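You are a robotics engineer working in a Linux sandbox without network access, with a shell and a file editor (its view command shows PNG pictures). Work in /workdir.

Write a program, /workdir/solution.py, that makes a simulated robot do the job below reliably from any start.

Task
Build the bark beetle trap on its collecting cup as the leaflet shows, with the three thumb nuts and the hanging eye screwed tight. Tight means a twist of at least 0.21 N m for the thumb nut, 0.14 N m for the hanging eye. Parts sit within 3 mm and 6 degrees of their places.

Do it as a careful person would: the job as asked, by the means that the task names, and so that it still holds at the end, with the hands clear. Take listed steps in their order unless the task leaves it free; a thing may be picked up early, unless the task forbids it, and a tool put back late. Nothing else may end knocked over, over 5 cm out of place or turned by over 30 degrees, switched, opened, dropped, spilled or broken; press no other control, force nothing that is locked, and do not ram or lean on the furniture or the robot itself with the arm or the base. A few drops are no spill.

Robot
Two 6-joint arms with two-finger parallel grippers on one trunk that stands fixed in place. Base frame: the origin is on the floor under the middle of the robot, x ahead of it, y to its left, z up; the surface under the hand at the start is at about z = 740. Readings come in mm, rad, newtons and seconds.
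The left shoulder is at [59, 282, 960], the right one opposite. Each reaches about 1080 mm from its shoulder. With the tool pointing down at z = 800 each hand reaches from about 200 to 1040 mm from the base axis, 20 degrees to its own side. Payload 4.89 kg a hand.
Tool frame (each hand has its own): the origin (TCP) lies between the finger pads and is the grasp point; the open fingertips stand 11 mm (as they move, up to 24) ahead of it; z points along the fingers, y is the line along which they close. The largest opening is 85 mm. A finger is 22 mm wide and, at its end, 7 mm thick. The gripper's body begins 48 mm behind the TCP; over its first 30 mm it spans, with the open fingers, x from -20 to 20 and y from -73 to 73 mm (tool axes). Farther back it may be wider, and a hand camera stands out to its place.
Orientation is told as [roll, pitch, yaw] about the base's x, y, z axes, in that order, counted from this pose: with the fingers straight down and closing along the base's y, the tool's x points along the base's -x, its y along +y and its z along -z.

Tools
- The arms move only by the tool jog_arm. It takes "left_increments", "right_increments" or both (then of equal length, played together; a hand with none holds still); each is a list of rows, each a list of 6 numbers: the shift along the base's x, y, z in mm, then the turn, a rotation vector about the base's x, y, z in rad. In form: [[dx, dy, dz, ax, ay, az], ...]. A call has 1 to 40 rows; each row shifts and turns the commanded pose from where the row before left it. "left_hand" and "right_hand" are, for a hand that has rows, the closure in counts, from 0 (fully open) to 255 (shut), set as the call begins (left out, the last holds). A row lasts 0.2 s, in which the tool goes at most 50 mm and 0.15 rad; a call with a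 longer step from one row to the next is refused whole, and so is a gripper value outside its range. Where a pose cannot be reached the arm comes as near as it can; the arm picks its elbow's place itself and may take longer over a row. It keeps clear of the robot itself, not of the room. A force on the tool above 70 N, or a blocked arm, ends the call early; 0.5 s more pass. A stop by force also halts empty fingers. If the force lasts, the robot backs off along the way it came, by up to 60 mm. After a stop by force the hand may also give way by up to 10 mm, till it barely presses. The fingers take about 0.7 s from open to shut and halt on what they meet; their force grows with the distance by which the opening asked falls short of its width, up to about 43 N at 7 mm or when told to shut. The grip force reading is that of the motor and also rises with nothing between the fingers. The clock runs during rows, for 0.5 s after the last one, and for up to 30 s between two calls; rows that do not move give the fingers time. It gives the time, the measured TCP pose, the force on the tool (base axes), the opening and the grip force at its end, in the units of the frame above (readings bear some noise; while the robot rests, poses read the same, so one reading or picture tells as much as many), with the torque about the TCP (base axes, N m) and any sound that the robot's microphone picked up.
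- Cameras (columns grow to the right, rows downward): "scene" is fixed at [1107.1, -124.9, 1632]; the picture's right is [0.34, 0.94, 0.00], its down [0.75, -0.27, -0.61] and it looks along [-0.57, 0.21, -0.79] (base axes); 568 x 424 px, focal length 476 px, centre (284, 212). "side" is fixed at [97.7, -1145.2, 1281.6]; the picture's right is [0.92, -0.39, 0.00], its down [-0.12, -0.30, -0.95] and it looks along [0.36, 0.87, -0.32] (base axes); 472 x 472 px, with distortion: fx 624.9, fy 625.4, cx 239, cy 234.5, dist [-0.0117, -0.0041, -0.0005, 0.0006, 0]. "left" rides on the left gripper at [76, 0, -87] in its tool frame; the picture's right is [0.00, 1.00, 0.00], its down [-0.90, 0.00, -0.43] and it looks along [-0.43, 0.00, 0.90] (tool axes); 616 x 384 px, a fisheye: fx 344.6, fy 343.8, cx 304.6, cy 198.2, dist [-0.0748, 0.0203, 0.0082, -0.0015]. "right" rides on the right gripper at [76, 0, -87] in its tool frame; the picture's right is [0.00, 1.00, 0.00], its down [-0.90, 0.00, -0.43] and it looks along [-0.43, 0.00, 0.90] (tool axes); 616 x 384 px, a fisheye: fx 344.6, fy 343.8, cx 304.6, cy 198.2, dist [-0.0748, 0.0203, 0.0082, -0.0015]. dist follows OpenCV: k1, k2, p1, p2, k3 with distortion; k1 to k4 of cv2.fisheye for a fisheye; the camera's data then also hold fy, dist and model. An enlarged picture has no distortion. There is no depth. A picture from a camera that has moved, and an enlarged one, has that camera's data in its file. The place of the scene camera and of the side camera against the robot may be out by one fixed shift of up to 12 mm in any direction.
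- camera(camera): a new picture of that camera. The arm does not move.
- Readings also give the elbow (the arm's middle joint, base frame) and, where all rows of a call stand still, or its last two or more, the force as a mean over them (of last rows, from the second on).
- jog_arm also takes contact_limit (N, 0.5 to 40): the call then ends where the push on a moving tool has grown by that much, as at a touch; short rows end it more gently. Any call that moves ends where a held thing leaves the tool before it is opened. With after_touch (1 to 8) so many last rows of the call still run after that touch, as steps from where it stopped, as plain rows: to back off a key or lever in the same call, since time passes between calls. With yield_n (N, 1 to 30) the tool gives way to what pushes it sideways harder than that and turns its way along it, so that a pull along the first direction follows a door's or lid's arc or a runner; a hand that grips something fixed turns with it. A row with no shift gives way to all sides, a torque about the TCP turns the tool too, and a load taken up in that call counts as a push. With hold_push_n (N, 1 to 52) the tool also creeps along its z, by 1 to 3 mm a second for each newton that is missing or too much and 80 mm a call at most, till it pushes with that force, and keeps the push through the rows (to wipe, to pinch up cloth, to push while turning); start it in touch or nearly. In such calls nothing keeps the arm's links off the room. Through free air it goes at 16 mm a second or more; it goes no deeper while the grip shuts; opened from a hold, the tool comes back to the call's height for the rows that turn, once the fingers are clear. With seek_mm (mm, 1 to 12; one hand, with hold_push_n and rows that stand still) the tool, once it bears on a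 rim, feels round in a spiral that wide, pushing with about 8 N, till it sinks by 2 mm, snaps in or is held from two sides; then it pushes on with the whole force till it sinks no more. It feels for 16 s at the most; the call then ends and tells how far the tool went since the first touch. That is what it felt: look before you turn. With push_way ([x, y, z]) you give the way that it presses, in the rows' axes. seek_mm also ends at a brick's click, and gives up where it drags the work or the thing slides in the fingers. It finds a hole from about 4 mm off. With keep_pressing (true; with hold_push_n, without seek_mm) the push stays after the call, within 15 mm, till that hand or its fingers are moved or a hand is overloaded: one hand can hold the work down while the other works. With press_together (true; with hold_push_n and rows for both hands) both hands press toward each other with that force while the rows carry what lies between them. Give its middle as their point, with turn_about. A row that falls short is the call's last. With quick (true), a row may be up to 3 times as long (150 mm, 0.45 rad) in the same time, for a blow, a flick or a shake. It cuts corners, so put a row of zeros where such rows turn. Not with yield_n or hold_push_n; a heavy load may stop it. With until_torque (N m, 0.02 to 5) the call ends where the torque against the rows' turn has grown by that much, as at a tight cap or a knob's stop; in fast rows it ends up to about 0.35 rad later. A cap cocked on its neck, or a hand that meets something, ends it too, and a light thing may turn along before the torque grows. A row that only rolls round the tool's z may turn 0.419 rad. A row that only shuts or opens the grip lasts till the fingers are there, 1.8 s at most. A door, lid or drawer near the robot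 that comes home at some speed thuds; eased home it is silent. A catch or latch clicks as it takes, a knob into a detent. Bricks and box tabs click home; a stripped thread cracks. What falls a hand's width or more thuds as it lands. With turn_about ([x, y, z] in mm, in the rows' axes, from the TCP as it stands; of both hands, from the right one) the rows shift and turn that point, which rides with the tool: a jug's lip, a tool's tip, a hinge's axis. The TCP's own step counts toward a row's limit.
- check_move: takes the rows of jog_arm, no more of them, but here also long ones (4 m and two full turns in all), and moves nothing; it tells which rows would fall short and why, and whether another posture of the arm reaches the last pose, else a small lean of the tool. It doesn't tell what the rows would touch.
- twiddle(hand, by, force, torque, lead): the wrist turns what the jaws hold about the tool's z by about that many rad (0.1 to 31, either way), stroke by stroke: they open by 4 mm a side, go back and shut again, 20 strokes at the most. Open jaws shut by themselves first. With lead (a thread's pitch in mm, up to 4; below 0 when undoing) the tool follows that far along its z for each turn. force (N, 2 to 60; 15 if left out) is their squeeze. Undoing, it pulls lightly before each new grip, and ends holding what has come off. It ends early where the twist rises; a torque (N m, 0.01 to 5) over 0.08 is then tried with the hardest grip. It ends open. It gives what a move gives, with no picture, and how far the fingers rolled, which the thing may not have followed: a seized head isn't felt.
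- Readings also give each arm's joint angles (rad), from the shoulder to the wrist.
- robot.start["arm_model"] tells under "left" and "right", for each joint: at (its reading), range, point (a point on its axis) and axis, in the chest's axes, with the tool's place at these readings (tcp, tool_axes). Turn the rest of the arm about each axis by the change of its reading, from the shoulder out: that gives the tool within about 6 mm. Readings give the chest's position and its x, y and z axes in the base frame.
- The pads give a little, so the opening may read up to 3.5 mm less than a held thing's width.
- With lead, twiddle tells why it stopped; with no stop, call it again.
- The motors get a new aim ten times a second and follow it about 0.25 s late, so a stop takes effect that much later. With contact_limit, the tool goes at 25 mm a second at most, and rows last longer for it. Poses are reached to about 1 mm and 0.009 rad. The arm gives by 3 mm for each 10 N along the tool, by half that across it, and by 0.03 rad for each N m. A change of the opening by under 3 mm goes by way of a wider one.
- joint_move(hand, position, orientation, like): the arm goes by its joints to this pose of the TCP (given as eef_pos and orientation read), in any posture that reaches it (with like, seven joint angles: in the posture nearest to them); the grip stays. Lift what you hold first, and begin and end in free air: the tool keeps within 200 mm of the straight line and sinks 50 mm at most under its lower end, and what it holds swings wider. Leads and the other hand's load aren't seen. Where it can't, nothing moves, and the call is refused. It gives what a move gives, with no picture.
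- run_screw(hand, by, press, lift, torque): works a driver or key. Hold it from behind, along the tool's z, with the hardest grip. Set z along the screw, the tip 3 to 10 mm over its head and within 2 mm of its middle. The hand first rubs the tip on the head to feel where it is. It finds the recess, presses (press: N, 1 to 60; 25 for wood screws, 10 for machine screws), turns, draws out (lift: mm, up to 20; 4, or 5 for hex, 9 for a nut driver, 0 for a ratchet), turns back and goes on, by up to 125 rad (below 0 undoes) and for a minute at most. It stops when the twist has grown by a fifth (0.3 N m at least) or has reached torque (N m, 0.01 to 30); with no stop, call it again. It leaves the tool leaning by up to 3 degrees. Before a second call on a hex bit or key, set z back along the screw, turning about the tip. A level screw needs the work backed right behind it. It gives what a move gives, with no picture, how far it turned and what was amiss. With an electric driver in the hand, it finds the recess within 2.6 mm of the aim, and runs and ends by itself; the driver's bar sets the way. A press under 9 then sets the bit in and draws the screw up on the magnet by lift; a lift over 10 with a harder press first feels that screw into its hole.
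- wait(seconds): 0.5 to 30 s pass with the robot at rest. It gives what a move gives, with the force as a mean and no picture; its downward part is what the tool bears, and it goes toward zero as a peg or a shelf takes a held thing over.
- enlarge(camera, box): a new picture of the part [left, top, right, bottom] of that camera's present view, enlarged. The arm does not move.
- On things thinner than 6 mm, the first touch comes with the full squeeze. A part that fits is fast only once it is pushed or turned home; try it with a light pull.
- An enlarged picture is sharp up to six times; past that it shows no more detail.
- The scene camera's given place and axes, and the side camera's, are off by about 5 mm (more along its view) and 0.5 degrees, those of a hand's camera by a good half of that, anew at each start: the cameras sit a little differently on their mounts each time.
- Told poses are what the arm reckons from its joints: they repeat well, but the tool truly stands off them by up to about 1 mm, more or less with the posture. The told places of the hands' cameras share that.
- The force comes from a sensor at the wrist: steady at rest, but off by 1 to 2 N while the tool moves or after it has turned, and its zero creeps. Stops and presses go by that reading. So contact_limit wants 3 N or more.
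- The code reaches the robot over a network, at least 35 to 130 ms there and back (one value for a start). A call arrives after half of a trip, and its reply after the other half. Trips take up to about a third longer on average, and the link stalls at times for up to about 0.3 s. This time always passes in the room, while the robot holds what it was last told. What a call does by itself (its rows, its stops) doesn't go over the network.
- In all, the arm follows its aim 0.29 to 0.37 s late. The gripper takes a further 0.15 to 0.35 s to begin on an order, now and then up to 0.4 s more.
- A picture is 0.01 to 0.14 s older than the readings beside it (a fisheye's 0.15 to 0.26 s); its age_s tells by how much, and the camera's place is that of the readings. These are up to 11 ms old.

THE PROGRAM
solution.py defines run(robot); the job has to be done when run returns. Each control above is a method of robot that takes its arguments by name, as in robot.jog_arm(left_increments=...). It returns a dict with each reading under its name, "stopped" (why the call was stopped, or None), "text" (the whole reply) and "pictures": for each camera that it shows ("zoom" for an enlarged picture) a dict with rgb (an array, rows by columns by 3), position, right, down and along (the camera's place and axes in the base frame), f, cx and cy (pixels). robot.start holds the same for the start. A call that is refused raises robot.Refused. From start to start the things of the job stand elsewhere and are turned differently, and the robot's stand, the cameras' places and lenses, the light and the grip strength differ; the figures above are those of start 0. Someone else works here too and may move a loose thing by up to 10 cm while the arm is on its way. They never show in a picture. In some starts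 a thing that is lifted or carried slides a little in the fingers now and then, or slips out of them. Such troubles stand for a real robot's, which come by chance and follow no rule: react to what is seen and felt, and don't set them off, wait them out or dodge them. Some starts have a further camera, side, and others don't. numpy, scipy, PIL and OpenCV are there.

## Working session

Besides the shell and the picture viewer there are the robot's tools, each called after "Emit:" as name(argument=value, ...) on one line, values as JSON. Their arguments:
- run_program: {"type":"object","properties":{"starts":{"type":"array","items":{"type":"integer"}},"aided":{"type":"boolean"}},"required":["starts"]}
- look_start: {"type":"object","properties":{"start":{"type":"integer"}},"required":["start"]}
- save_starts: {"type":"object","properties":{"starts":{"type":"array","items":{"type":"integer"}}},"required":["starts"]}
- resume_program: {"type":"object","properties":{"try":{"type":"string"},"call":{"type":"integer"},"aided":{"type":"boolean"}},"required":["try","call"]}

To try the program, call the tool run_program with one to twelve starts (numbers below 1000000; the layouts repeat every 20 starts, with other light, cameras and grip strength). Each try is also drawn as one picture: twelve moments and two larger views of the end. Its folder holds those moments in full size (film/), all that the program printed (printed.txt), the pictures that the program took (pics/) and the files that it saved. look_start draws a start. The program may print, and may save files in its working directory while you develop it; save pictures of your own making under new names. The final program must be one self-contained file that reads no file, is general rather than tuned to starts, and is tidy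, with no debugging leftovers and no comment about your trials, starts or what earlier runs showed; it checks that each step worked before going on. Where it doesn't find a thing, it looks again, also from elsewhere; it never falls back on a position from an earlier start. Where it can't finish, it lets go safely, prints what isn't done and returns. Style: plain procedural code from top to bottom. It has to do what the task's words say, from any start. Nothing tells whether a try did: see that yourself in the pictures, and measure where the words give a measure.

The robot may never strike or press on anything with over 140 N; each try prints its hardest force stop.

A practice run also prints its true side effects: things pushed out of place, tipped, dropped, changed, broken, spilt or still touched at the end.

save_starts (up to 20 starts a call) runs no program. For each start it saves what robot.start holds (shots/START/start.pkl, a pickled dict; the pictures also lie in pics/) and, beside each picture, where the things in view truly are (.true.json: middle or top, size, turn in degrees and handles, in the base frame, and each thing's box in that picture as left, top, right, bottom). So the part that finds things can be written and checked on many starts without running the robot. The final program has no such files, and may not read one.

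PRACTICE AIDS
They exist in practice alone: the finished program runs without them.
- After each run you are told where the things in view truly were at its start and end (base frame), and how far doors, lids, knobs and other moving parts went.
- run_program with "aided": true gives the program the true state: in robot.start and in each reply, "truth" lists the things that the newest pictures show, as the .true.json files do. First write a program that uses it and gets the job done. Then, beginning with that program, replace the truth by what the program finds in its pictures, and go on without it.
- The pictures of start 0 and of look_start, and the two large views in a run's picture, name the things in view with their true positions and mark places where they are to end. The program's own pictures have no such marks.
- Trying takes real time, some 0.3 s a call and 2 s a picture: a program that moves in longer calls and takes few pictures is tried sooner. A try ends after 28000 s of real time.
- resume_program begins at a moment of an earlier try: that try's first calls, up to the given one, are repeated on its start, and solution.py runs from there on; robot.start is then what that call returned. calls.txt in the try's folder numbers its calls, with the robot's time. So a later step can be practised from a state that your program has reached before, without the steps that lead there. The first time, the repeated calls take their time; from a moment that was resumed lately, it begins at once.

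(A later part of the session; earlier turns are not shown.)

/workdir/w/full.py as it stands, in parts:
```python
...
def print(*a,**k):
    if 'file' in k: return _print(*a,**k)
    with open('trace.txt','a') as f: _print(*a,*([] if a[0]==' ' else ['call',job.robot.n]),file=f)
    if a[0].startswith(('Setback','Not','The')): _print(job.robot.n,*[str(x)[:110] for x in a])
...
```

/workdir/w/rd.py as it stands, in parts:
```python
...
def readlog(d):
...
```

```bash
cd /workdir && cat src/g_handle.py; ls; ls runs | tail -30; ls w
```

```text
# ---------------------------------------------------------------- measuring the hands, the trap and the parts

def set_cup(frame):
    job.cup.frame = frame
    for part in job.fitted:
        part.frame = frame @ part.seat


def forget(part):
    job.parts = [other for other in job.parts if other is not part]
    job.last_seen[part.kind] = middle_of(part)


def search_trap(top):
    """Looks round the trap's last place for its topmost funnel or its roof."""
    views, last = views_round(job.last_seen["cup"]), job.cup.frame
    level = PLATE if top.kind == "roof" else HEIGHT[top.kind]
    shifts = likely_spots(top_view(views, top.frame[2, 3] + level), top.kind, False, level) - last[:2, 3]
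    guesses = [guess for shift in shifts[np.linalg.norm(shifts, axis=1) < 150][:2]
               for guess in spins(pose((*shift, 0)) @ last @ yawed(-THIRD / 2), 0.03, THIRD)]
    if guesses:
        set_cup(max((search(view, trap_shape(), guesses, 5.0) for view in views[::2]), key=lambda option: option[0])[1])
        job.parts.append(job.cup)


def find_cup():
    if not covers():
        look_for(["cup"])
    elif missing(["cup"]):
        search_trap(covers()[-1])
    if missing(["cup"]):
        raise Setback("the cup is nowhere to be seen")
    set_cup(job.cup.frame)


def over_cup(hand):
    return within_reach(hand, tool_pose((*job.cup.frame[:2, 3], TRAVEL_Z)))


def locate(hand, part, reach):
    """Measures a resting part from where the hand is; gives the view and the part's pose."""
    kind = part.kind
    view = look(hand, apply(part.frame, SKINS[kind]), reach + 10 * (not stands(part)))
    enough = max(0.35, (0.45 if kind in LARGE else 0.65 if kind == "eye" else 0.55) - 0.06 * times_in_vain(part))
    for fallen in (not stands(part), stands(part)):
        freedom = (1.5, 1.5, 2, 0.02, 0.02, 0.03 if kind in LARGE else 0.2 if kind == "nut" else 0.1)
        if fallen and kind not in ROLLING:
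            freedom = (3, 3, 4, 0.08, 0.08, 0.08)
        if fallen and kind in LARGE and not stands(part):
            frame = search(view, SHAPES[kind], [part.frame], reach, 2.0)[1]
        else:
            frame = rough_pose(view, kind, fallen, middle_of(part)[:2], reach)
        pivot = pose(apply(frame, (0, 0, GRIP[kind][1] * fallen)))
        frame, agreeing = fit(view, CLOSE_SHAPES[kind], frame, freedom, pivot=pivot)
        if agreeing > enough:
            return view, frame
    forget(part)
    job.not_there.append(part)
    raise Setback(f"the {NAME[kind]} is not where it was")


def calibrate(hand):
    """Rolls the wrist over the cup, to find how the camera sits on the hand and how the torque sensor drifts."""
    find_cup()
    above = over_cup(hand)
    rolls, torques, matches = np.linspace(-2.85, 2.85, 9), [], []
    for index, roll in enumerate(rolls):
        travel(hand, above @ yawed(roll - arm_posture(hand, above).roll), opening=85)
        torques.append(job.reading[hand + "_moment"][2])
        if index % 3 == 1:
            view, seen = locate(hand, job.cup, 10)
            frame = max(spins(seen, THIRD), key=lambda option: option[:3, 0] @ job.cup.frame[:3, 0])
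            matches.append(match_edges(view, SHAPES["cup"], frame, 0.5))
    told = job.mount[hand]

    def errors(values, span):
        job.mount[hand] = stepped(told, values[:6] * (4, 4, 4, 0.01, 0.01, 1e-4))
        job.cup.frame = stepped(at_height(frame, TABLE), values[6:] * (9, 9, 0.1, 0.02, 0.02, 0.1))
        return np.r_[2 * weighed(matches, job.cup.frame, span), values]

    values = np.zeros(12)
    for span in (8.0, 2.0, 0.5):
        values = least_squares(errors, values, args=(span,), method="lm").x
    errors(values, span)
    if min(agreement([match], job.cup.frame) for match in matches) < 0.3:
        job.mount[hand] = told
        raise Setback("the pictures of the cup do not agree")
    job.drift[hand] = np.polyfit(rolls, torques, 3)


def holds(part):
    return max(1.0, part.width - 5.0) < job.reading[part.hand + "_opening"] < part.width + 4.0


def measure_hold(part):
    """Measures how the part sits in the fingers; tells whether it was seen there."""
    tool = tool_now(part.hand)
    view = look(part.hand, apply(tool @ part.hold, SKINS[part.kind]), 14)
    spin = {"funnel": 0.08, "nut": 0.2, "holder": 0.05}.get(part.kind, 0.03)
    freedoms, margin = ((1, 0.5, 2, 0.02, 0.03, spin), (3, 0.5, 4, 0.04, 0.12, 2 * spin)), 0.06
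    if part.kind == "eye":
        # The fingers hide most of the eye, and keep it square.
        freedoms, margin = ((1, 0.2, 1, 0.005, 0.01, 0.01), (3, 0.2, 4, 0.005, 0.1, 0.01)), 0.12
    pivot = tool @ up(fingertip(view.opening) - 6)
    (frame, agreeing), slid = (fit(view, CLOSE_SHAPES[part.kind], tool @ part.hold, freedom, pivot=pivot)
                               for freedom in freedoms)
    if slid[1] > agreeing + margin:
        frame, agreeing = slid
    if agreeing > 0.35:
        part.hold = inverse(tool) @ frame
    return agreeing > 0.35 and holds(part)


def measure_trap(hand, seat=np.eye(4)):
    """Measures the trap, and finely the rod ends or the stud over the seat; tells whether it was seen at its place."""
    screens = [(SHAPES[job.held.kind], tool_now(hand) @ job.held.hold)] if job.held else []
    view = look(hand, apply(job.cup.frame, SKINS["cup"]), 10)
    upright = at_height(levelled(job.cup.frame), TABLE - 0.7)
    (frame, agreeing), pushed = (fit(view, trap_shape(), upright, (shift, shift, 0.3, 0.002, 0.002, turn), screens)
                                 for shift, turn in ((2, 0.02), (8, 0.12)))
    if pushed[1] > agreeing + 0.02:
        frame, agreeing = pushed
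    if agreeing < 0.33:
        return False
    on_stud, on_one_rod = seat[2, 3] > ROD_TOP, np.hypot(*seat[:2, 3]) > 1
    places = [seat[:2, 3]] if on_stud or on_one_rod else ROD_XY
    top = seat[2, 3] - THREAD["eye"] + STUD_TOP - BOSS_TOP if on_stud else ROD_TOP
    if len(places) == 1:
        view = look(hand, apply(frame, at_rods(top - 10, places=places)), 20)
    screens += [(SHAPES[part.kind], frame @ part.seat) for part in job.fitted[-7:]]
    set_cup(fit(view, rods_shape(top - 60, places, top), frame, (0.5, 0.5, 0.1, 1e-4, 1e-4, 0.003), screens, near=True)[0])
    return True


def find_trap(hand):
    """Measures the trap from above, and looks for it if it is not at its place."""
    for _ in range(2):
        find_cup()
        travel(hand, over_cup(hand), opening=85)
        if measure_trap(hand):
            return
        forget(job.cup)
    raise Setback("the trap is not where it was")


def seated_part(hand, kind, seat):
    """Looks whether such a part rests in the seat, and gives it if so."""
    frame = job.cup.frame @ seat
    view = look(hand, apply(frame, SKINS[kind]), 10)
    if kind == "eye":
        frame = search(view, SHAPES[kind], spins(frame, 0.1, np.pi), 6.0)[1]
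    freedom = (1.5, 1.5, 3, 0.02, 0.02, 0.2) if kind in THREAD else (1, 1, 2, 0.02, 0.02, 0.01)
    seen, agreeing = fit(view, CLOSE_SHAPES[kind], frame, freedom, [(rods_shape(SLEEVE_TOP), job.cup.frame)])
    # Deep in the cup, the sieve's height shows only roughly.
    at_its_height = -4.5 - THREAD.get(kind, 0.0) < (seen - frame)[2, 3] < (10.0 if kind == "sieve" else 4.5)
    if agreeing > 0.5 and at_its_height and lean_of(seen) < 0.1:
        return SimpleNamespace(kind=kind, hand=hand, seat=seat, frame=seen)
    return None


# ---------------------------------------------------------------- picking and placing

# Where a part is aimed, along and across the camera's view, one try after the other.
AIMS = ((0, 0), (0, 0), (1.3, 0), (-1.3, 0), (0, 1.3), (0, -1.3), (2.6, 0), (-2.6, 0))


def aim_for(hand, tool):
    """The commanded pose that should bring the readings to this pose."""
    return stepped(tool, np.clip(step_between(tool_now(hand), job.aim[hand]), -1.5, 1.5) * (1, 1, 1, 0, 0, 0))


def grasp(plan):
    """Looks at the part from close by, lowers the fingers round it and shuts them."""
    hand, part = plan.hand, plan.part
    width, lay = width_in(part.kind, plan.grip), lies(part)
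    tool = best_pickup(hand, part, plan.grip, near_obstacles(part.frame, part))[1]
    travel(hand, hover_pose(part, tool), opening=85)
    part.frame = locate(hand, part, 14)[1]
    cost, tool, frame = best_pickup(hand, part, plan.grip, near_obstacles(part.frame, part))
    if cost == np.inf or lies(part) != lay:
        raise Setback(f"the {NAME[part.kind]} needs another grip")
    go = travel if np.linalg.norm(step_between(job.aim[hand], tool)[3:]) > 0.25 else move
    before = drawn_back(tool, run_up(part))
    go(hand, at_height(before, job.aim[hand][2, 3]), opening=width + FINGER_ROOM)
    move(hand, aim_for(hand, before))
    if not feel_towards(hand, aim_for(hand, tool), 5.0, 4.0):
        touched = tool_now(hand)
        move(hand, drawn_back(touched, 1.5))
        if touched[2, 3] > tool[2, 3] + 2:
            raise Setback(f"the hand met something beside the {NAME[part.kind]}")
    part.hand, part.width, part.frame, part.hold = hand, width, frame, inverse(tool_now(hand)) @ frame
    part.hold[1, 3] = inverse(plan.grip)[1, 3]
    set_fingers(hand, 0)
    if not holds(part):
        set_fingers(hand, width + FINGER_ROOM)
        raise Setback(f"the fingers did not shut on the {NAME[part.kind]}")
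    forget(part)
    job.held = part


def release():
    part, job.held = job.held, None
    job.last_seen[part.kind] = (tool_now(part.hand) @ part.hold)[:3, 3]
    set_fingers(part.hand, part.width + FINGER_ROOM)
    rise(part.hand)


def delivery_of_held(target):
    return best_delivery(job.held.hand, job.held, target, inverse(job.held.hold), near_obstacles(target))


def set_down(place):
    """Stands the held part on a free place."""
    part, hand = job.held, job.held.hand
    place = delivery_of_held(place)[1]
    spot = np.zeros(MAP_SIZE, bool)
    spot[map_cells(place[:3, 3])] = True
    job.bare &= ~grown(spot, 20)
    travel(hand, up(60) @ place @ inverse(part.hold))
    measure_hold(part)
    if feel_towards(hand, up(6) @ place @ inverse(part.hold), 4.0):
        feel_towards(hand, up(-4) @ place @ inverse(part.hold), 3.0, 1.5)
    still_held = holds(part)
    release()
    if still_held:
        part.frame = place
        job.parts.append(part)


def shift_aside(part, onward):
    """Stands a part on a bare spot from which an upright hand can take it on to the onward pose.
    One that cannot be stood up from where it lies is laid where it can."""
    places = free_places(part.kind, onward)
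    stages = [(place, onward) for place in places]
    if lies(part):
        stages += [(lying, place) for place in places[:5]
                   for lying in resting_poses(part.kind, True, place[:2, 3], place[2, 3], np.pi / 4)]
    for place, following in stages:
        plan = plan_transfer(part, place)
        if plan.cost < np.inf and plan_transfer(SimpleNamespace(kind=part.kind, frame=place), following, [0.0]).cost < 5:
            grasp(plan)
            return set_down(place)
    forget(part)
    job.not_there.append(part)
    raise Setback(f"neither hand can take the {NAME[part.kind]} from where it is")


def bring_cup_near():
    """Slides the cup by its wall to where the hands can work on it, if it stands too far away."""
    place, in_the_way = handy_cup_place()
    if apart(place, job.cup.frame) < 5:
        return
    for part in in_the_way:
        shift_aside(part, place @ up(ROD_TOP + 20))
    plan = plan_transfer(job.cup, place, [0.0])
    if plan.cost == np.inf:
        return
    grasp(plan)
    job.parts.append(job.cup)
    start = job.aim[plan.hand]
    for shift in ((0, 0), (place - job.cup.frame)[:2, 3]):
        feel_towards(plan.hand, pose((*shift, 1.5)) @ start, 15.0)
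    set_cup(pose((*(job.aim[plan.hand] - start)[:2, 3], 0)) @ job.cup.frame)
    release()
    find_trap(plan.hand)


def lead_in(part, seat, mouth):
    """Lines the held part up over its seat and feels it past the mouth; gives its seat as it is turned and aimed."""
    hand, kind = part.hand, part.kind
    clear = max(mouth, ROD_TOP) + 4
    back = {"funnel": 50, "nut": 16, "eye": 16, "short": 10, "long": 10}.get(kind, 0)
    holes = at_rods(0.0) if SYMMETRY.get(kind) == THIRD else [(0, 0, 0)]

    def tool_for(aim, z):
        return job.cup.frame @ at_height(aim, z) @ inverse(part.hold)

    for along, across in AIMS:
        ahead = unit(tool_for(seat, clear)[:3, 0] * (1, 1, 0))
        viewpoint = within_reach(hand, pose(-back * ahead) @ tool_for(seat, clear + 10))
        (move if apart(job.aim[hand], viewpoint) < back + 5 else travel)(hand, viewpoint)
        if not measure_hold(part):
            raise Setback(f"the {NAME[kind]} is not in the fingers as it was")
        if kind != "roof" and not measure_trap(hand, seat):
            raise Setback("the trap is not where it was")
        aim = pose(job.cup.frame[:3, :3].T @ (along * ahead + across * np.cross((0, 0, 1), ahead))) @ seat
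        move(hand, aim_for(hand, tool_for(aim, clear + 6 * (mouth < ROD_TOP))), 25)
        if mouth >= ROD_TOP or feel_towards(hand, aim_for(hand, tool_for(aim, mouth + 4)), 5.0):
            feel_towards(hand, aim_for(hand, tool_for(aim, mouth - (13 if kind in THREAD else 9))), 4.0, 2.0)
        if len(holes) > 1:
            measure_hold(part)
        depth = mouth - apply(inverse(job.cup.frame) @ tool_now(hand) @ part.hold, holes)[:, 2].max()
        if depth > (2.5 if kind == "eye" else 4.0):
            return aim
        print(f"The {NAME[kind]} did not go on; lining it up again.")
        move(hand, at_height(job.aim[hand], viewpoint[2, 3]), 15)
    raise Setback(f"the {NAME[kind]} does not go on")


def put(seat):
    """Brings the held part to its seat and gives it; a nut or the eye is only started on its thread."""
    part, hand, kind = job.held, job.held.hand, job.held.kind
    cost, frame, height = delivery_of_held(job.cup.frame @ seat)
    if cost == np.inf:
        raise Setback(f"the {NAME[kind]} cannot be brought to its seat with this grip")
    seat = inverse(job.cup.frame) @ frame
    mouths = {"sieve": HEIGHT["cup"], "vial": seat[2, 3] + 18, "funnel": ROD_TOP - LUG_BOTTOM, "eye": seat[2, 3] + 7}
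    aim = lead_in(part, seat, mouths.get(kind, ROD_TOP))
    if kind in THREAD:
        angle = min(1.5, 2.85 - wrist_roll(hand))
        rows = rows_to(hand, job.aim[hand] @ part.hold @ yawed(-angle) @ inverse(part.hold), 5.0)
        play(hand, rows, until_torque=0.12 + drift_ahead(hand, angle).max())
    else:
        feel_towards(hand, aim_for(hand, job.cup.frame @ up(height + 1.5) @ aim @ inverse(part.hold)), 5.0)
    release()
    part = seated_part(hand, kind, seat)
    if not part:
        raise Setback(f"the {NAME[kind]} is not seen in its seat")
    return part


def fetch(kind, seat):
    """Fetches a part of this kind and puts it in the seat, unless one is there already; gives the part."""
    if missing([kind]):
        hand = nearer_hand((job.cup.frame @ seat)[:3, 3])
        find_trap(hand)
        part = seated_part(hand, kind, seat)
        if part:
            return part
    if kind == "sieve":
        look_for(COUNT)
        bring_cup_near()
    if kind == "roof":
        for part in job.parts:
            if part.kind in THREAD and apart(part.frame, job.cup.frame) < 150:
                shift_aside(part, job.cup.frame @ up(ROD_TOP + 20))
    for _ in range(3):
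        look_for([kind])
        target = job.cup.frame @ seat
        parts = sorted((part for part in job.parts if part.kind == kind),
                       key=lambda part: apart(part.frame, job.cup.frame) + 1000 * lies(part))
        if not parts:
            raise Setback(f"no {NAME[kind]} is to be seen")
        best = SimpleNamespace(cost=np.inf)
        for part in parts:
            if best.cost > 4 and not (kind in THREAD and lies(part)):
                plan = plan_transfer(part, target, [0.0] if kind in THREAD else UPRIGHT_TILTS)
                best = min(best, plan, key=lambda option: option.cost)
        if best.cost < np.inf:
            if kind == "roof":
                find_trap(best.hand)  # Once in the hand, the roof hides the trap.
            grasp(best)
            return put(seat)
        shift_aside(parts[0], target)
    raise Setback(f"no {NAME[kind]} can be brought to its seat")


__pycache__
pics
runs
shots
solution.py
src
src_023
src_024
src_old
start0
w
024_start85
024_start88
024_start89
024_start93
024_start94
024_start96
024_start97
024_start98
025_start100
025_start103
025_start105
025_start106
025_start107
025_start110
025_start111
025_start112
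025_start115
025_start119
026_start120
026_start123
026_start124
026_start125
026_start126
026_start127
026_start128
026_start130
026_start131
026_start132
026_start135
026_start139
S
a.png
allt.json
b.png
build.sh
c.png
cand5.pkl
ck.py
ck.sh
det.py
det2.py
det3.py
drop.py
dv.py
ed.py
ev.py
eyes.py
full.py
fv.py
head.py
l.py
lib.py
log.sh
m.py
mem.txt
mock.py
mock2.py
mont.py
off.py
p1.txt
p2.txt
plan.py
rd.py
s.py
sc0.png
sc1.png
sc2.png
sc3.png
spy.py
st.py
stress.py
t.py
t1.py
t10.py
t11.py
t2.py
t3.py
t4.py
t5.py
t6.py
t7.py
t8.py
t9.py
tt.py
tv.py
x.py
y.py
```

```bash
cd /workdir && cat w/spy.py w/full.py w/rd.py w/ev.py w/off.py w/fv.py w/tv.py w/tt.py w/ck.sh w/build.sh; ls runs/026_start126 | head -20; ls runs/026_start126/film
```

```text
import pickle, time, traceback
np.set_printoptions(precision=2,suppress=True,linewidth=200)
class Spy:
    def __init__(s,r): s.r=r; s.start=r.start; s.Refused=r.Refused; s.n=0; s.f=open('log.txt','w')
    def __getattr__(s,name):
        def call(**k):
            s.n+=1
            o=getattr(s.r,name)(**k)
            h=k.get('hand') or k.get('camera') or ('left' if 'left_increments' in k else 'right')
            kk={a:((len(b),np.sum(b,0).round(2).tolist()) if a.endswith('increments') else b) for a,b in k.items()}
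            txt=' '.join(l for l in o['text'].split('\n') if not l.startswith(('left_','right_','chest','time')))
            print(s.n,name,kk,'->',*([o.get('time')]+[o.get(h+'_'+q) for q in('eef_pos','orientation','ft_force','moment','opening')] if name not in('camera','enlarge') else []),txt[:400] if name not in('camera','enlarge') else '',file=s.f,flush=True)
            return o
        return call
def keep(views,name):
    pickle.dump([(v.lens,v.hand,v.tool,v.opening) for v in views],open(name+'.pkl','wb'))
_fit=fit; NF=[0]
def fit(views,form,frame,freedom,screens=(),pivot=None,near=False):
    r=_fit(views,form,frame,freedom,screens,pivot,near); NF[0]+=1
    who=traceback.extract_stack()[-2].name; v=views
    name=f'fit{job.robot.n:03d}_{NF[0]:03d}_{who}'
    P=pose(frame[:3,3]) if pivot is None else pivot
    print(' ',name,f'{r[1]:.2f}',step_between(np.eye(4),inverse(P)@r[0]@inverse(frame)@P)*(1,1,1,1e3,1e3,1e3))
    pickle.dump(((v.lens,v.hand,v.tool,v.opening),form,frame,freedom,screens,pivot,dict(job.mount),r),open(name+'.pkl','wb'))
    return r
def checkpoint(i):
    print('checkpoint',i,'call',job.robot.n,'t',job.reading['time'],'cpu',round(time.process_time()))
    d={k:v for k,v in vars(job).items() if k not in('robot','candidates','lens','reading')}
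    d['lens']={h:dict(job.lens[h],rgb=job.lens[h]['rgb'][...,:0]) for h in HANDS}; d['step']=i; d['calls']=job.robot.n
    d['reading']={k:v for k,v in job.reading.items() if k!='pictures'}
    pickle.dump(d,open(f'ck{i}.pkl','wb'))
def restore(robot,text):
    import zlib,base64
    vars(job).update(pickle.loads(zlib.decompress(base64.b64decode(text)))); job.robot=Spy(robot); job.robot.n=job.calls
CK=None
CK=None
_begin,_install,_stock,_steps,_screw,_persist,_survey,_recognise=begin,install,take_stock,leaflet_steps,screw_down,persist,survey_views,recognise
_print=print; T0=time.time()
def print(*a,**k):
    if 'file' in k: return _print(*a,**k)
    with open('trace.txt','a') as f: _print(*a,*([] if a[0]==' ' else ['call',job.robot.n]),file=f)
    if a[0].startswith(('Setback','Not','The')): _print(job.robot.n,*[str(x)[:110] for x in a])
def begin(robot):
    restore(robot,CK) if CK else _begin(Spy(robot))
def take_stock():
    if not CK: _stock(); print('drift',job.drift)
def install(kind,seat):
    print('install',kind,'real',round(time.time()-T0)); _install(kind,seat)
NSTEP=[0]
def persist(action,*a):
    if action is install:
        NSTEP[0]+=1
        if NSTEP[0]<=len(job.fitted): return
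        checkpoint(len(job.fitted))
    return _persist(action,*a)
def recognise(views,kinds,*a):
    keep(views,f'views{job.robot.n:03d}'); old=list(job.parts); checkpoint(f'r{job.robot.n:03d}'); _recognise(views,kinds,*a)
    print('found',*[f'{p.kind}{f"~{lean_of(p.frame):.2f}"*(not stands(p))}({middle_of(p)[0]:.0f},{middle_of(p)[1]:.0f}){p.score:.2f}' for p in job.parts if not any(p is o for o in old)])
exec(open('/workdir/w/off.py').read())
import re,ast
def readlog(d):
    out=[]
    for l in open('/workdir/runs/'+d+'/log.txt'):
        m=re.match(r'(\d+) (\w+) (\{.*?\}) -> ?(.*)',l); i=int(m[1])
        if m[2] in('camera','enlarge'): continue
        k=ast.literal_eval(m[3]); h='left' if 'left_increments' in k or k.get('hand')=='left' else 'right'
        q=re.match(r'(\S+) (\[.*?\]) (\[.*?\]) (\[.*?\]) (\[.*?\]) (\S+) ?(.*)',m[4]); P,O,F,M=[np.array(ast.literal_eval(q[j])) for j in(2,3,4,5)]
        T=pose(P,Rotation.from_euler('xyz',O).as_rotvec())@DOWN
        out.append(SimpleNamespace(i=i,h=h,k=k,T=T,F=F,M=M,o=float(q[6]),t=float(q[1]),txt=q[7],roll=arm_posture(h,T).roll))
    return out
def ck(d,i):
    vars(job).update(pickle.load(open(f'/workdir/runs/{d}/ck{i}.pkl','rb')))
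import re,sys,glob
for a in sys.argv[1:]:
    s,f,t,k=a.split(':'); print('==',a)
    for l in open(sorted(glob.glob(f'/workdir/runs/*{s}'))[-1]+'/trace.txt'):
        m=re.search(r'call (\d+)|fit(\d+)',l)
        if m and int(f)<=int(m[1] or m[2])<=int(t):
            if l.startswith('found'): print('F'+m[1],*re.findall(k+r'\S+',l)[-3:],end='; ')
            elif 'locate' in l or 'centre_on' in l or 'seated' in l: print(m[2],l.split()[0][-6:-3],l.split()[1],end='; ')
            elif 'Setb' in l: print(l[13:50].strip(),end='; ')
    print()
import sys,glob,json,time; sys.path.insert(0,'/workdir/w')
from lib import load
exec(''.join(open(f).read() for f in sorted(glob.glob('/workdir/src/[a-y]_*.py'))))
np.set_printoptions(precision=2,suppress=True,linewidth=200)
MOUNT=np.eye(4); MOUNT[:3]=np.array([[0,1,0],[-.9025,0,-.4306],[-.4306,0,.9025],[76.3,0,-86.8]]).T
job.mount={h:MOUNT.copy() for h in HANDS}
def lview(f,hand=None,opening=85):
    p=load(f); hand=hand or f.split('_')[-1]
    v=make_view(p,hand,np.eye(4),opening); v.tool=v.told@inverse(MOUNT); return v
ALLT=json.load(open('/workdir/w/allt.json'))
import pickle
job.balked=[]
job.base={'left':np.array([60,420,960.]),'right':np.array([60,-420,960.])}
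def draw(v,items,k=1,spacing=2.5):
    im=cv2.resize(v.rgb[...,::-1],None,fx=k,fy=k,interpolation=cv2.INTER_CUBIC)
    for form,f in items:
        for s in edges_in_view(v,form,f,spacing)[1]: cv2.circle(im,tuple(int(round(16*((x+.5)*k-.5))) for x in s),12,(0,0,255),-1,cv2.LINE_AA,4)
    return im
def sheet(ims,cols,out='w/a.png',k=1):
    H=max(i.shape[0] for i in ims);W=max(i.shape[1] for i in ims)
    ims=[cv2.copyMakeBorder(i,0,H-i.shape[0],0,W-i.shape[1],0) for i in ims]
    while len(ims)%cols: ims.append(ims[0]*0)
    im=np.vstack([np.hstack(ims[i:i+cols]) for i in range(0,len(ims),cols)])
    cv2.imwrite(out,cv2.resize(im,None,fx=k,fy=k,interpolation=cv2.INTER_AREA))
def lviews(f): return [make_view(*a) for a in pickle.load(open(f,'rb'))]
exec(open('/workdir/w/off.py').read())
# fv.py cols scale files
ims=[]
for f in sys.argv[3:]:
    a,form,frame,freedom,screens,pivot,job.mount,r=pickle.load(open(f,'rb'))
    im=draw(make_view(*a),[(form,r[0])],spacing=2.5); cv2.putText(im,f.split('/')[-1][3:-4]+f' {r[1]:.2f}',(3,22),0,.8,(0,255,255),2); ims.append(im)
sheet(ims,int(sys.argv[1]),k=float(sys.argv[2]))
exec(open('/workdir/w/rd.py').read())
# usage: dir:views:x:y:r ...
ims=[]
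for a in sys.argv[2:]:
    d,n,x,y,r=a.split(':'); d=glob.glob('runs/*'+d)[-1][5:]
    f=[f for f in sorted(glob.glob(f'runs/{d}/views*.pkl')) if int(f[-7:-4])>=int(n)][0]
    ck(d,'r'+f[-7:-4]); views=lviews(f); m=np.array([float(x),float(y),TABLE+15]); r=float(r)
    V=[v for v in sorted(views,key=lambda v:-unit(camera_of(v)[:3,3]-m)[2]**5*v.lens['f']**1.5) if in_sight(v,m+.6*r*np.array([(1,0,0),(-1,0,0),(0,1,0),(0,-1,0)])).all()]
    for v in (V*2)[:1]:
        c=project(v,m)[0]; q=int(r*pixels_per_mm(v,m)); N=260
        im=cv2.resize(cv2.getRectSubPix(v.rgb[...,::-1].copy(),(2*q,2*q),tuple(c)),(N,N),interpolation=cv2.INTER_CUBIC)
        cv2.putText(im,a,(2,12),0,.4,(0,0,255)); ims.append(im)
sheet(ims,int(sys.argv[1]))
exec(open('/workdir/w/rd.py').read())
ims=[]
for a in sys.argv[3:]:
    d,n,kind=a.split(':'); d=glob.glob('runs/*'+d)[-1][5:]
    f=[f for f in sorted(glob.glob(f'runs/{d}/views*.pkl')) if int(f[-7:-4])>=int(n)][0]
    ck(d,'r'+f[-7:-4]); views=lviews(f)
    im=np.uint8(top_view(views,TABLE+10).colour)[...,::-1].copy()
    r,c=map_cells(job.last_seen[kind]); cv2.drawMarker(im,(int(c),int(r)),(0,0,255),0,10)
    x0=int(np.argwhere(job.table)[:,0].min()); x0=max(0,int(map_cells(job.cup.frame[:3,3])[0])-210)
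    im=im[x0:x0+400,50:600][::-1,::-1].copy(); cv2.putText(im,a+f' x0={250+1.25*(x0+399):.0f} y0={-580+1.25*599:.0f}',(2,12),0,.5,(0,0,255)); ims.append(im)
sheet(ims,int(sys.argv[1]),k=float(sys.argv[2]))
#!/bin/bash
# ck.sh runfolder step : build with that checkpoint embedded
cd /workdir
python3 -c "
import zlib,base64,pickle
b=open('runs/$1/ck$2.pkl','rb').read(); print('call',pickle.loads(b)['calls'])
open('w/ck.py','w').write('CK=%r\n'%base64.b64encode(zlib.compress(b)))"
bash w/build.sh w/spy.py w/ck.py ${3:-w/x.py}
#!/bin/bash
# build.sh [extra files]
cd /workdir; cat src/[a-y]_*.py "$@" > solution.py; python3 -m py_compile solution.py
calls.txt
ck0.pkl
ck1.pkl
ck10.pkl
ck11.pkl
ck12.pkl
ck13.pkl
ck14.pkl
ck15.pkl
ck16.pkl
ck17.pkl
ck18.pkl
ck2.pkl
ck3.pkl
ck4.pkl
ck5.pkl
ck6.pkl
ck7.pkl
ck8.pkl
ck9.pkl
00_0s.png
01_53s.png
02_93s.png
03_173s.png
04_254s.png
05_355s.png
06_548s.png
07_755s.png
08_987s.png
09_1155s.png
10_1353s.png
11_1503s.png
```

```bash
cd /workdir && grep -v '^ ' runs/026_start126/trace.txt | cut -c1-200 | head -70; python3 - <<'E'
import cv2,glob,numpy as np
fs=sorted(glob.glob('runs/026_start126/film/*'))
ims=[cv2.imread(f) for f in fs]
print(ims[0].shape)
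E
```

```text
checkpoint r037 call 37 t 27.4 cpu 3 call 37
found cup(566,44)0.56 call 37
checkpoint r063 call 63 t 109.0 cpu 26 call 63
found funnel(442,264)0.77 sieve(440,-286)0.76 holder(462,-142)0.74 funnel(714,232)0.71 roof(650,442)0.70 funnel(480,452)0.66 short(707,-66)0.94 short(710,-123)0.92 short(693,-12)0.92 long(600,-336)0.9
drift {'left': array([-0.  ,  0.  ,  0.03,  0.01]), 'right': array([ 0.  , -0.  , -0.03,  0.01])} call 63
checkpoint 0 call 63 t 109.0 cpu 67 call 63
install sieve real 400 call 63
Fitted: drain sieve. call 83
checkpoint 1 call 83 t 184.4 cpu 70 call 83
install funnel real 459 call 83
The funnel did not go on; lining it up again. call 100
Fitted: funnel. call 112
checkpoint 2 call 112 t 244.1 cpu 77 call 112
install short real 524 call 112
Fitted: short spacer. call 132
checkpoint 3 call 132 t 282.1 cpu 79 call 132
install short real 555 call 132
Fitted: short spacer. call 151
checkpoint 4 call 151 t 315.0 cpu 83 call 151
install short real 589 call 151
Fitted: short spacer. call 170
checkpoint 5 call 170 t 347.8 cpu 86 call 170
install funnel real 624 call 170
Fitted: funnel. call 191
checkpoint 6 call 191 t 390.4 cpu 91 call 191
install short real 673 call 191
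Fitted: short spacer. call 211
checkpoint 7 call 211 t 428.0 cpu 93 call 211
install short real 718 call 211
Fitted: short spacer. call 230
checkpoint 8 call 230 t 460.6 cpu 96 call 230
install short real 766 call 230
Fitted: short spacer. call 249
checkpoint 9 call 249 t 493.9 cpu 99 call 249
install funnel real 812 call 249
Fitted: funnel. call 270
checkpoint 10 call 270 t 533.9 cpu 102 call 270
install holder real 858 call 270
The lure holder did not go on; lining it up again. call 286
Fitted: lure holder. call 297
checkpoint 11 call 297 t 580.4 cpu 109 call 297
install vial real 915 call 297
Fitted: lure vial. call 317
checkpoint 12 call 317 t 618.0 cpu 112 call 317
install long real 955 call 317
Fitted: long spacer. call 337
checkpoint 13 call 337 t 654.7 cpu 115 call 337
install long real 993 call 337
Fitted: long spacer. call 356
checkpoint 14 call 356 t 689.0 cpu 118 call 356
install long real 1031 call 356
Fitted: long spacer. call 375
checkpoint 15 call 375 t 723.9 cpu 122 call 375
install roof real 1073 call 375
The roof did not go on; lining it up again. call 392
Fitted: roof. call 402
checkpoint 16 call 402 t 771.3 cpu 128 call 402
install nut real 1159 call 402
The thumb nut is tight at 0.29 N m. call 467
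Fitted: thumb nut. call 469
checkpoint 17 call 469 t 908.9 cpu 132 call 469
install nut real 2212 call 469
The thumb nut is tight at 0.29 N m. call 537
Fitted: thumb nut. call 539
checkpoint 18 call 539 t 1049.9 cpu 137 call 539
install nut real 2679 call 539
Setback: the thumb nut is not where it was. call 542
install nut real 2704 call 546
checkpoint r556 call 556 t 1088.7 cpu 141 call 556
found call 556
(400, 640, 3)
```

```bash
cd /workdir && grep 'found' runs/026_start126/trace.txt | sed -n 2p; grep locate runs/026_start126/trace.txt | cut -c1-120|head -40; python3 - <<'E'
import cv2,glob,numpy as np
fs=sorted(glob.glob('runs/026_start126/film/*'))
ims=[cv2.imread(f) for f in fs]
ims=[cv2.resize(i[100:330,130:420],None,fx=1.25,fy=1.25,interpolation=cv2.INTER_CUBIC) for i in ims]
cv2.imwrite('w/a.png',np.vstack([np.hstack(ims[i:i+4]) for i in (0,4,8)]))
E
```

```text
found funnel(442,264)0.77 sieve(440,-286)0.76 holder(462,-142)0.74 funnel(714,232)0.71 roof(650,442)0.70 funnel(480,452)0.66 short(707,-66)0.94 short(710,-123)0.92 short(693,-12)0.92 long(600,-336)0.92 short(617,-75)0.92 long(701,-356)0.89 nut(611,-164)0.84 short(656,-181)0.84 short(581,-269)0.84 long(382,-119)0.82 vial(419,78)0.80 nut(556,-369)0.75 nut(470,-392)0.71 eye(710,-168)0.60 call 63
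  fit041_001_locate 0.71 [ 0.01 -0.2   2.07  3.02 -1.78 -8.41]
  fit045_002_locate 0.74 [-0.16  0.16  1.98 -2.14 -0.35 -8.08]
  fit049_003_locate 0.70 [ 0.   -0.01  2.05  1.42  3.17 -7.44]
  fit054_004_locate 0.70 [ 0.41 -0.04  3.54 -1.16  1.6   6.79]
  fit058_005_locate 0.70 [-0.35 -1.04  3.78 -2.2   1.58  5.64]
  fit062_006_locate 0.73 [-0.48  0.41  3.87  0.04 -0.31  7.8 ]
  fit066_007_locate 0.84 [ 1.07 -0.24 -1.08  0.24 -7.8  -0.01]
  fit087_014_locate 0.82 [ 0.4   0.44 -0.9  -1.16 -2.83  7.77]
  fit116_030_locate 0.89 [-0.27  0.62 -0.6   2.17  0.84 -1.27]
  fit135_037_locate 0.92 [ 0.13  0.42 -0.66  0.27 -1.05  0.52]
  fit154_044_locate 0.94 [-0.17  0.34 -0.41 -0.27  0.09  0.01]
  fit174_051_locate 0.83 [ 0.02 -0.23 -0.5  -2.07  0.18  0.77]
  fit195_060_locate 0.98 [-0.19  0.56 -0.8   1.75  0.43  0.4 ]
  fit214_067_locate 0.88 [ 0.64 -0.42 -0.72 -0.14 -2.6  -2.07]
  fit233_074_locate 0.92 [ 0.56  0.02 -1.14 -1.32 -2.08 -7.72]
  fit252_081_locate 0.83 [ 0.04 -0.14 -0.57 -1.45 -3.36 17.62]
  fit274_090_locate 0.65 [ 0.28  0.24 -1.05 -0.67  0.    7.49]
  fit301_106_locate 0.91 [  0.12   0.12   0.83 -12.15 -19.49  -0.19]
  fit321_113_locate 0.96 [ 0.01  0.29 -0.77 -0.54 -1.54  0.07]
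  fit340_120_locate 0.98 [ 0.34  0.01 -1.07  0.43 -0.17  1.57]
  fit359_127_locate 0.98 [ 0.26  0.03 -0.7   0.3  -0.62 -0.02]
  fit381_137_locate 0.76 [  0.38   0.17  -1.96  -0.76   3.68 -15.31]
  fit406_147_locate 0.97 [  0.51  -0.4   -0.89   1.25  -3.85 -20.25]
  fit472_162_locate 0.96 [   0.32   -0.28   -0.74    2.51   -2.01 -142.84]
  fit542_177_locate 0.10 [ -0.68   0.82  -1.46   1.63   3.58 -92.15]
  fit542_178_locate 0.10 [  1.9    1.43  -2.   -15.63  43.75  -8.48]
  fit595_186_locate 0.09 [ -0.6    0.4    1.37  -6.93  -4.78 -96.45]
  fit595_187_locate 0.10 [ -4.25   0.11  -0.62 -77.19 -45.56  32.45]
```

View /workdir/w/a.png

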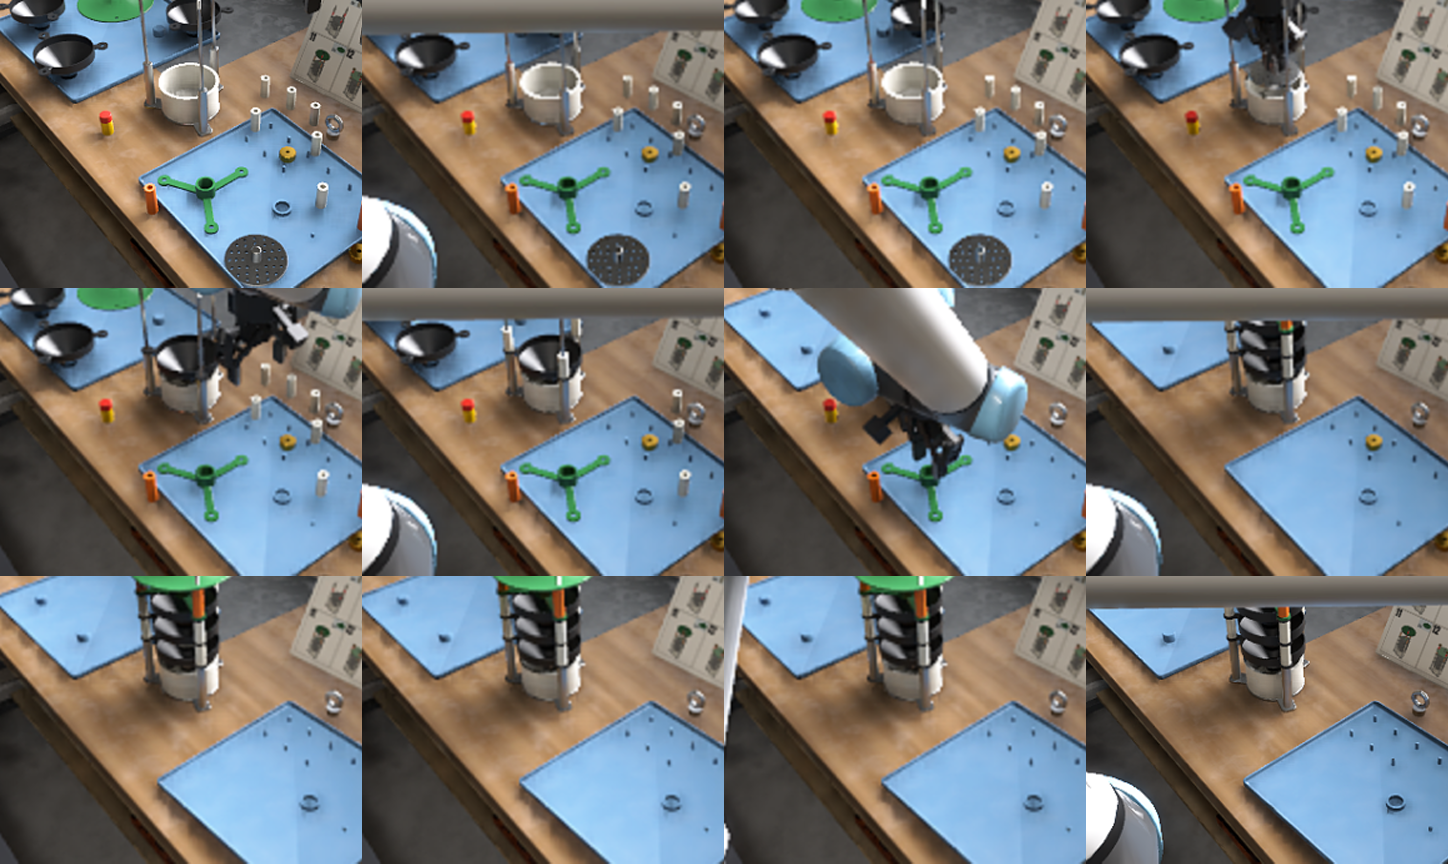

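```bash
cd /workdir && python3 w/l.py 026_start126 403 414 | cut -c1-230;  python3 w/l.py 026_start126 470 480 | cut -c1-230; python3 w/fv.py 3 0.6 runs/026_start126/fit406*pkl runs/026_start126/fit472*pkl runs/026_start126/fit542_177*pkl
```

```text
403 L 16x[-99 454 15|0.03]  > 469.5 500.5 1100.3 | -.00 -.00 -.00 F -0 -1 -0 M .11 -.10 -.01 o 37.2  
404 R 12x[141 336 -15|0.17] o85 > 610.2 -164.2 1084.8 | .00 -.00 .18 F 0 -0 -0 M .03 .04 -.01 o 85.1  
405 R 10x[0 -0 -235|0.00]  > 610.8 -164.3 849.5 | .00 -.01 .18 F 0 0 0 M -.03 .01 .00 o 85.1  
406 pic locate .97 [ .51 -.4 -.89 1.25 -3.85 -2.25]
407 R 2x[-0 0 0|-0.02] o40 > 610.8 -164.3 849.6 | .00 -.01 .16 F 0 0 -0 M .00 .01 -.01 o 40.0  
408 R 3x[-1 1 -58|-0.00]  > 610.3 -163.6 791.5 | .00 -.01 .16 F 0 0 -0 M -.04 -.01 -.01 o 40.0  
409 R 8x[-0 0 -17|0.00]  co5.0 > 610.2 -163.6 775.4 | .00 -.01 .16 F 0 -0 0 M .03 .00 .01 o 40.0  
410 R 1x[0 0 0|0.00] o0 > 610.3 -163.7 775.4 | .00 -.01 .16 F 0 -1 1 M .04 .02 .02 o 27.5  
411 R 12x[0 0 310|0.00]  > 609.4 -163.4 1084.7 | .00 -.01 .16 F -0 -0 -1 M .02 -.03 -.01 o 27.5  
412 R 9x[41 233 0|0.35]  > 651.0 70.1 1084.3 | .00 -.00 .50 F -0 -1 0 M .09 -.09 .01 o 27.5  
413 R 3x[0 0 -44|0.00]  > 651.2 70.2 1040.7 | .00 -.00 .50 F -0 -0 1 M .02 -.05 .03 o 27.5  
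414 pic g .88 [ -.11 -. .19 3.65 -.98 179.37] | g .88 [ -.16 -.01 .24 5.49 -1.98 18.52]
470 R 26x[-81 -432 0|-3.23] o85 > 555.7 -369.9 1085.5 | .00 .00 .00 F 2 0 -6 M .03 .29 -.05 o 85.1  
471 R 10x[0 0 -235|-0.00]  > 555.5 -370.4 849.6 | .00 .00 .00 F 2 0 -5 M .05 .28 -.06 o 85.1  
472 pic locate .96 [ .32 -.28 -.74 2.51 -2.01 -142.84]
473 R 2x[0 0 0|0.03] o40 > 556.0 -369.7 849.9 | .00 .00 .03 F 2 0 -5 M .07 .31 -.05 o 40.0  
474 R 3x[0 1 -62|-0.00]  > 555.9 -369.4 787.3 | .00 .00 .03 F 2 -0 -5 M .14 .28 -.04 o 40.0  
475 R 8x[0 0 -16|0.00]  co5.0 > 556.5 -368.7 771.1 | .00 .00 .03 F -0 0 -0 M -.03 -.05 .00 o 40.0  
476 R 1x[0 0 0|0.00] o0 > 556.5 -368.8 771.5 | .00 .00 .02 F 1 0 1 M -.09 -.02 -.33 o 28.8  
477 R 12x[0 0 314|0.00]  > 556.2 -368.8 1084.1 | .00 -.00 .03 F -0 0 -1 M -.05 -.04 -.02 o 26.0  
478 R 15x[-22 464 0|-0.04]  > 534.8 94.6 1084.6 | .00 .01 -.01 F -0 0 -1 M .00 -.01 -.02 o 26.0  
479 R 3x[0 -0 -44|-0.00]  > 534.9 94.5 1040.2 | .00 .01 -.01 F -0 0 -0 M -.01 -.01 .00 o 26.0  
480 pic g .80 [ -.21 -.06 -2.8 -7.46 .77 12.14] | g .80 [ -.16 -.05 -2.87 -9.48 1.5 12.96]
```

View /workdir/w/a.png

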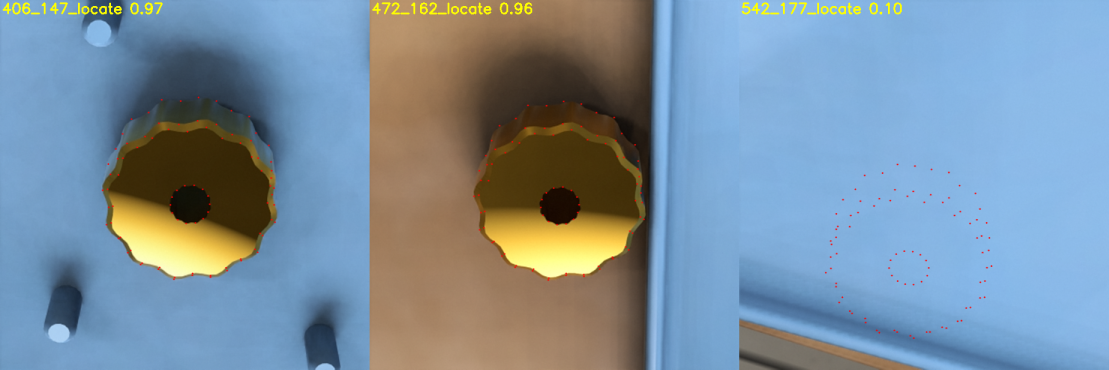

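```bash
cd /workdir && grep -E '^47[5-8] ' runs/026_start126/log.txt | cut -c1-500; grep -il 'thud' runs/02[456]*/log.txt; python3 w/tv.py 3 126:63:556:-369:50 126:63:500:-380:100 126:556:520:-380:100
```

```text
475 jog_arm {'right_increments': (8, [0.34, 0.35, -16.26, 0.0, 0.0, 0.0]), 'contact_limit': 5.0} -> 923.3 [556.5, -368.7, 771.1] [0.003, 0.002, 0.033] [-0.3, 0.3, -0.1] [-0.03, -0.05, 0.0] 40.0 right joints allow a turn about the tool's z of: [3.142, -2.793]
476 jog_arm {'right_increments': (1, [0.0, 0.0, 0.0, 0.0, 0.0, 0.0]), 'right_hand': 255} -> 929.0 [556.5, -368.8, 771.5] [0.002, 0.002, 0.023] [0.6, 0.3, 1.0] [-0.09, -0.02, -0.33] 28.8 right joints allow a turn about the tool's z of: [3.142, -2.793]
477 jog_arm {'right_increments': (12, [0.0, 0.0, 313.62, 0.0, 0.0, 0.0])} -> 932.1 [556.2, -368.8, 1084.1] [0.002, -0.002, 0.033] [-0.3, 0.5, -1.3] [-0.05, -0.04, -0.02] 26.0 right joints allow a turn about the tool's z of: [3.142, -2.793]
478 jog_arm {'right_increments': (15, [-21.62, 463.73, 0.0, -0.0, 0.01, -0.04])} -> 935.9 [534.8, 94.6, 1084.6] [0.0, 0.005, -0.009] [-0.1, 0.0, -1.0] [0.0, -0.01, -0.02] 26.0 right joints allow a turn about the tool's z of: [2.269, -3.665]
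runs/024_start81/log.txt
runs/024_start82/log.txt
runs/024_start84/log.txt
runs/024_start85/log.txt
runs/024_start89/log.txt
runs/024_start94/log.txt
runs/024_start97/log.txt
runs/024_start98/log.txt
runs/025_start100/log.txt
runs/025_start103/log.txt
runs/025_start105/log.txt
runs/025_start106/log.txt
runs/025_start107/log.txt
runs/025_start110/log.txt
runs/025_start111/log.txt
runs/025_start112/log.txt
runs/025_start115/log.txt
runs/025_start119/log.txt
runs/026_start123/log.txt
runs/026_start126/log.txt
runs/026_start127/log.txt
runs/026_start131/log.txt
```

View /workdir/w/a.png

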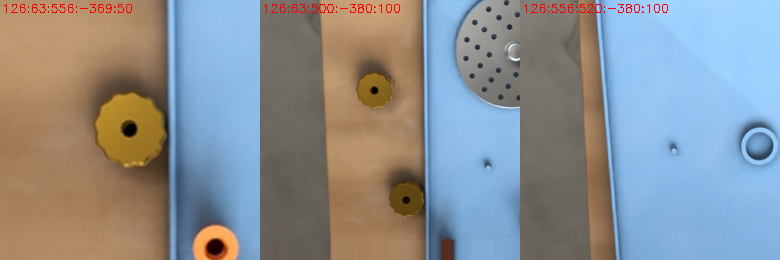

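```bash
cd /workdir && grep -i -o -E '^[0-9]+ |[^ ]* [^ ]* [^ ]*thud.{0,40}' runs/026_start126/log.txt | grep -B1 thud | paste - - - ; for d in 026_start123 026_start131 026_start127; do grep -i thud runs/$d/log.txt | cut -c1-90; done
cat > w/t.py <<'E'
exec(open('/workdir/w/rd.py').read())
for d in sorted(glob.glob('runs/02[3456]*')):
    d=d[5:]
    try: L=readlog(d)
    except Exception as e: continue
    for a,b,c in zip(L,L[1:],L[2:]):
        if b.k.get(b.h+'_hand')==255 and b.T[2,3]<830 and c.h==b.h:
            dM=b.M-a.M; dF=b.F-a.F
            if abs(b.o-c.o)>0.7 or abs(dM[2])>.15 or np.linalg.norm(dF[:2])>4: print(d,b.i,b.T[:3,3].round(),'o',b.o,c.o,'dM',dM,'dF',dF,'thud'*('thud' in c.txt),'left'*('leav' in c.txt or 'left the' in c.txt))
E
python3 w/t.py
```

```text
168 	-2.967] heard: thud	
123 jog_arm {'right_increments': (1, [0.0, 0.0, 0.0, 0.0, 0.0, 0.0]), 'right_hand': 171} -
142 jog_arm {'right_increments': (1, [0.0, 0.0, 0.0, 0.0, 0.0, 0.0]), 'right_hand': 171} -
123 jog_arm {'right_increments': (1, [0.0, 0.0, 0.0, 0.0, 0.0, 0.0]), 'right_hand': 171} -
650 jog_arm {'right_increments': (12, [0.0, 0.0, 302.07, 0.0, 0.0, 0.0])} -> 1260.3 [379.8
023_start72 72 [745. 124. 808.] o 5.2 0.0 dM [0.   0.03 0.  ] dF [ 0.1  0.1 -0.1]  left
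023_start75 403 [ 637. -159.  776.] o 27.6 0.0 dM [ 0.05  0.01 -0.03] dF [1.7 1.3 2.2]  left
023_start78 405 [ 465. -119.  781.] o 28.4 27.6 dM [ 0.    0.05 -0.12] dF [ 0.2 -0.3  0.4]  
025_start103 496 [431. -30. 770.] o 26.9 25.9 dM [ 0.03 -0.01  0.01] dF [-0.1 -0.1  0.4]  
025_start106 470 [ 644. -207.  777.] o 25.9 0.0 dM [-0.06 -0.02 -0.01] dF [-3.   1.6  4.9]  left
025_start107 543 [586. 108. 769.] o 30.0 0.0 dM [-0.06 -0.14 -0.54] dF [0.6 0.6 1.3]  
025_start107 612 [604. 386. 785.] o 25.2 0.0 dM [ 0.01 -0.09 -0.03] dF [ 0.  -0.4  0.4]  left
025_start119 656 [ 512. -191.  775.] o 0.0 41.5 dM [ 0.02 -0.01 -0.01] dF [ 0.  -0.1  0.1]  
```

```bash
cd /workdir && sed -i 's/except Exception as e: continue/except Exception as e: print(d,repr(e)[:60]); continue/' w/t.py && python3 w/t.py | grep -v dM | head -5; grep -n -v -E '^[0-9]+ (jog_arm|camera|enlarge)' runs/026_start126/log.txt | head -3; head -3 runs/026_start126/log.txt | cut -c1-300
```

```text
024_start81 ValueError('malformed node or string on line 1: <ast.Call ob
024_start82 ValueError('malformed node or string on line 1: <ast.Call ob
024_start84 ValueError('malformed node or string on line 1: <ast.Call ob
024_start85 ValueError('malformed node or string on line 1: <ast.Call ob
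024_start89 ValueError('malformed node or string on line 1: <ast.Call ob
1 jog_arm {'right_increments': (2, [0.0, 0.0, 24.0, 0.0, 0.0, 0.0])} -> 1.1 [583.5, -260.4, 1084.9] [0.0, 0.0, 0.001] [0.2, -0.2, 0.2] [0.03, 0.03, -0.01] 85.1 right joints allow a turn about the tool's z of: [2.967, -2.967]
2 jog_arm {'right_increments': (7, [-93.6, -84.5, 0.0, -0.0, 0.25, -0.0]), 'right_hand': 0} -> 3.1 [489.7, -344.6, 1085.0] [0.002, 0.25, 0.002] [0.5, -0.1, 0.8] [0.0, 0.02, -0.01] 85.1 right joints allow a turn about the tool's z of: [3.142, -2.793]
3 jog_arm {'left_increments': (7, [-3.3, -131.2, -20.6, -0.0, 0.25, -0.0]), 'left_hand': 0} -> 5.2 [489.8, 135.2, 1085.5] [0.002, 0.251, -0.002] [-0.8, 1.5, 0.0] [-0.2, -0.1, 0.03] 85.1 left joints allow a turn about the tool's z of: [3.316, -2.793]
```

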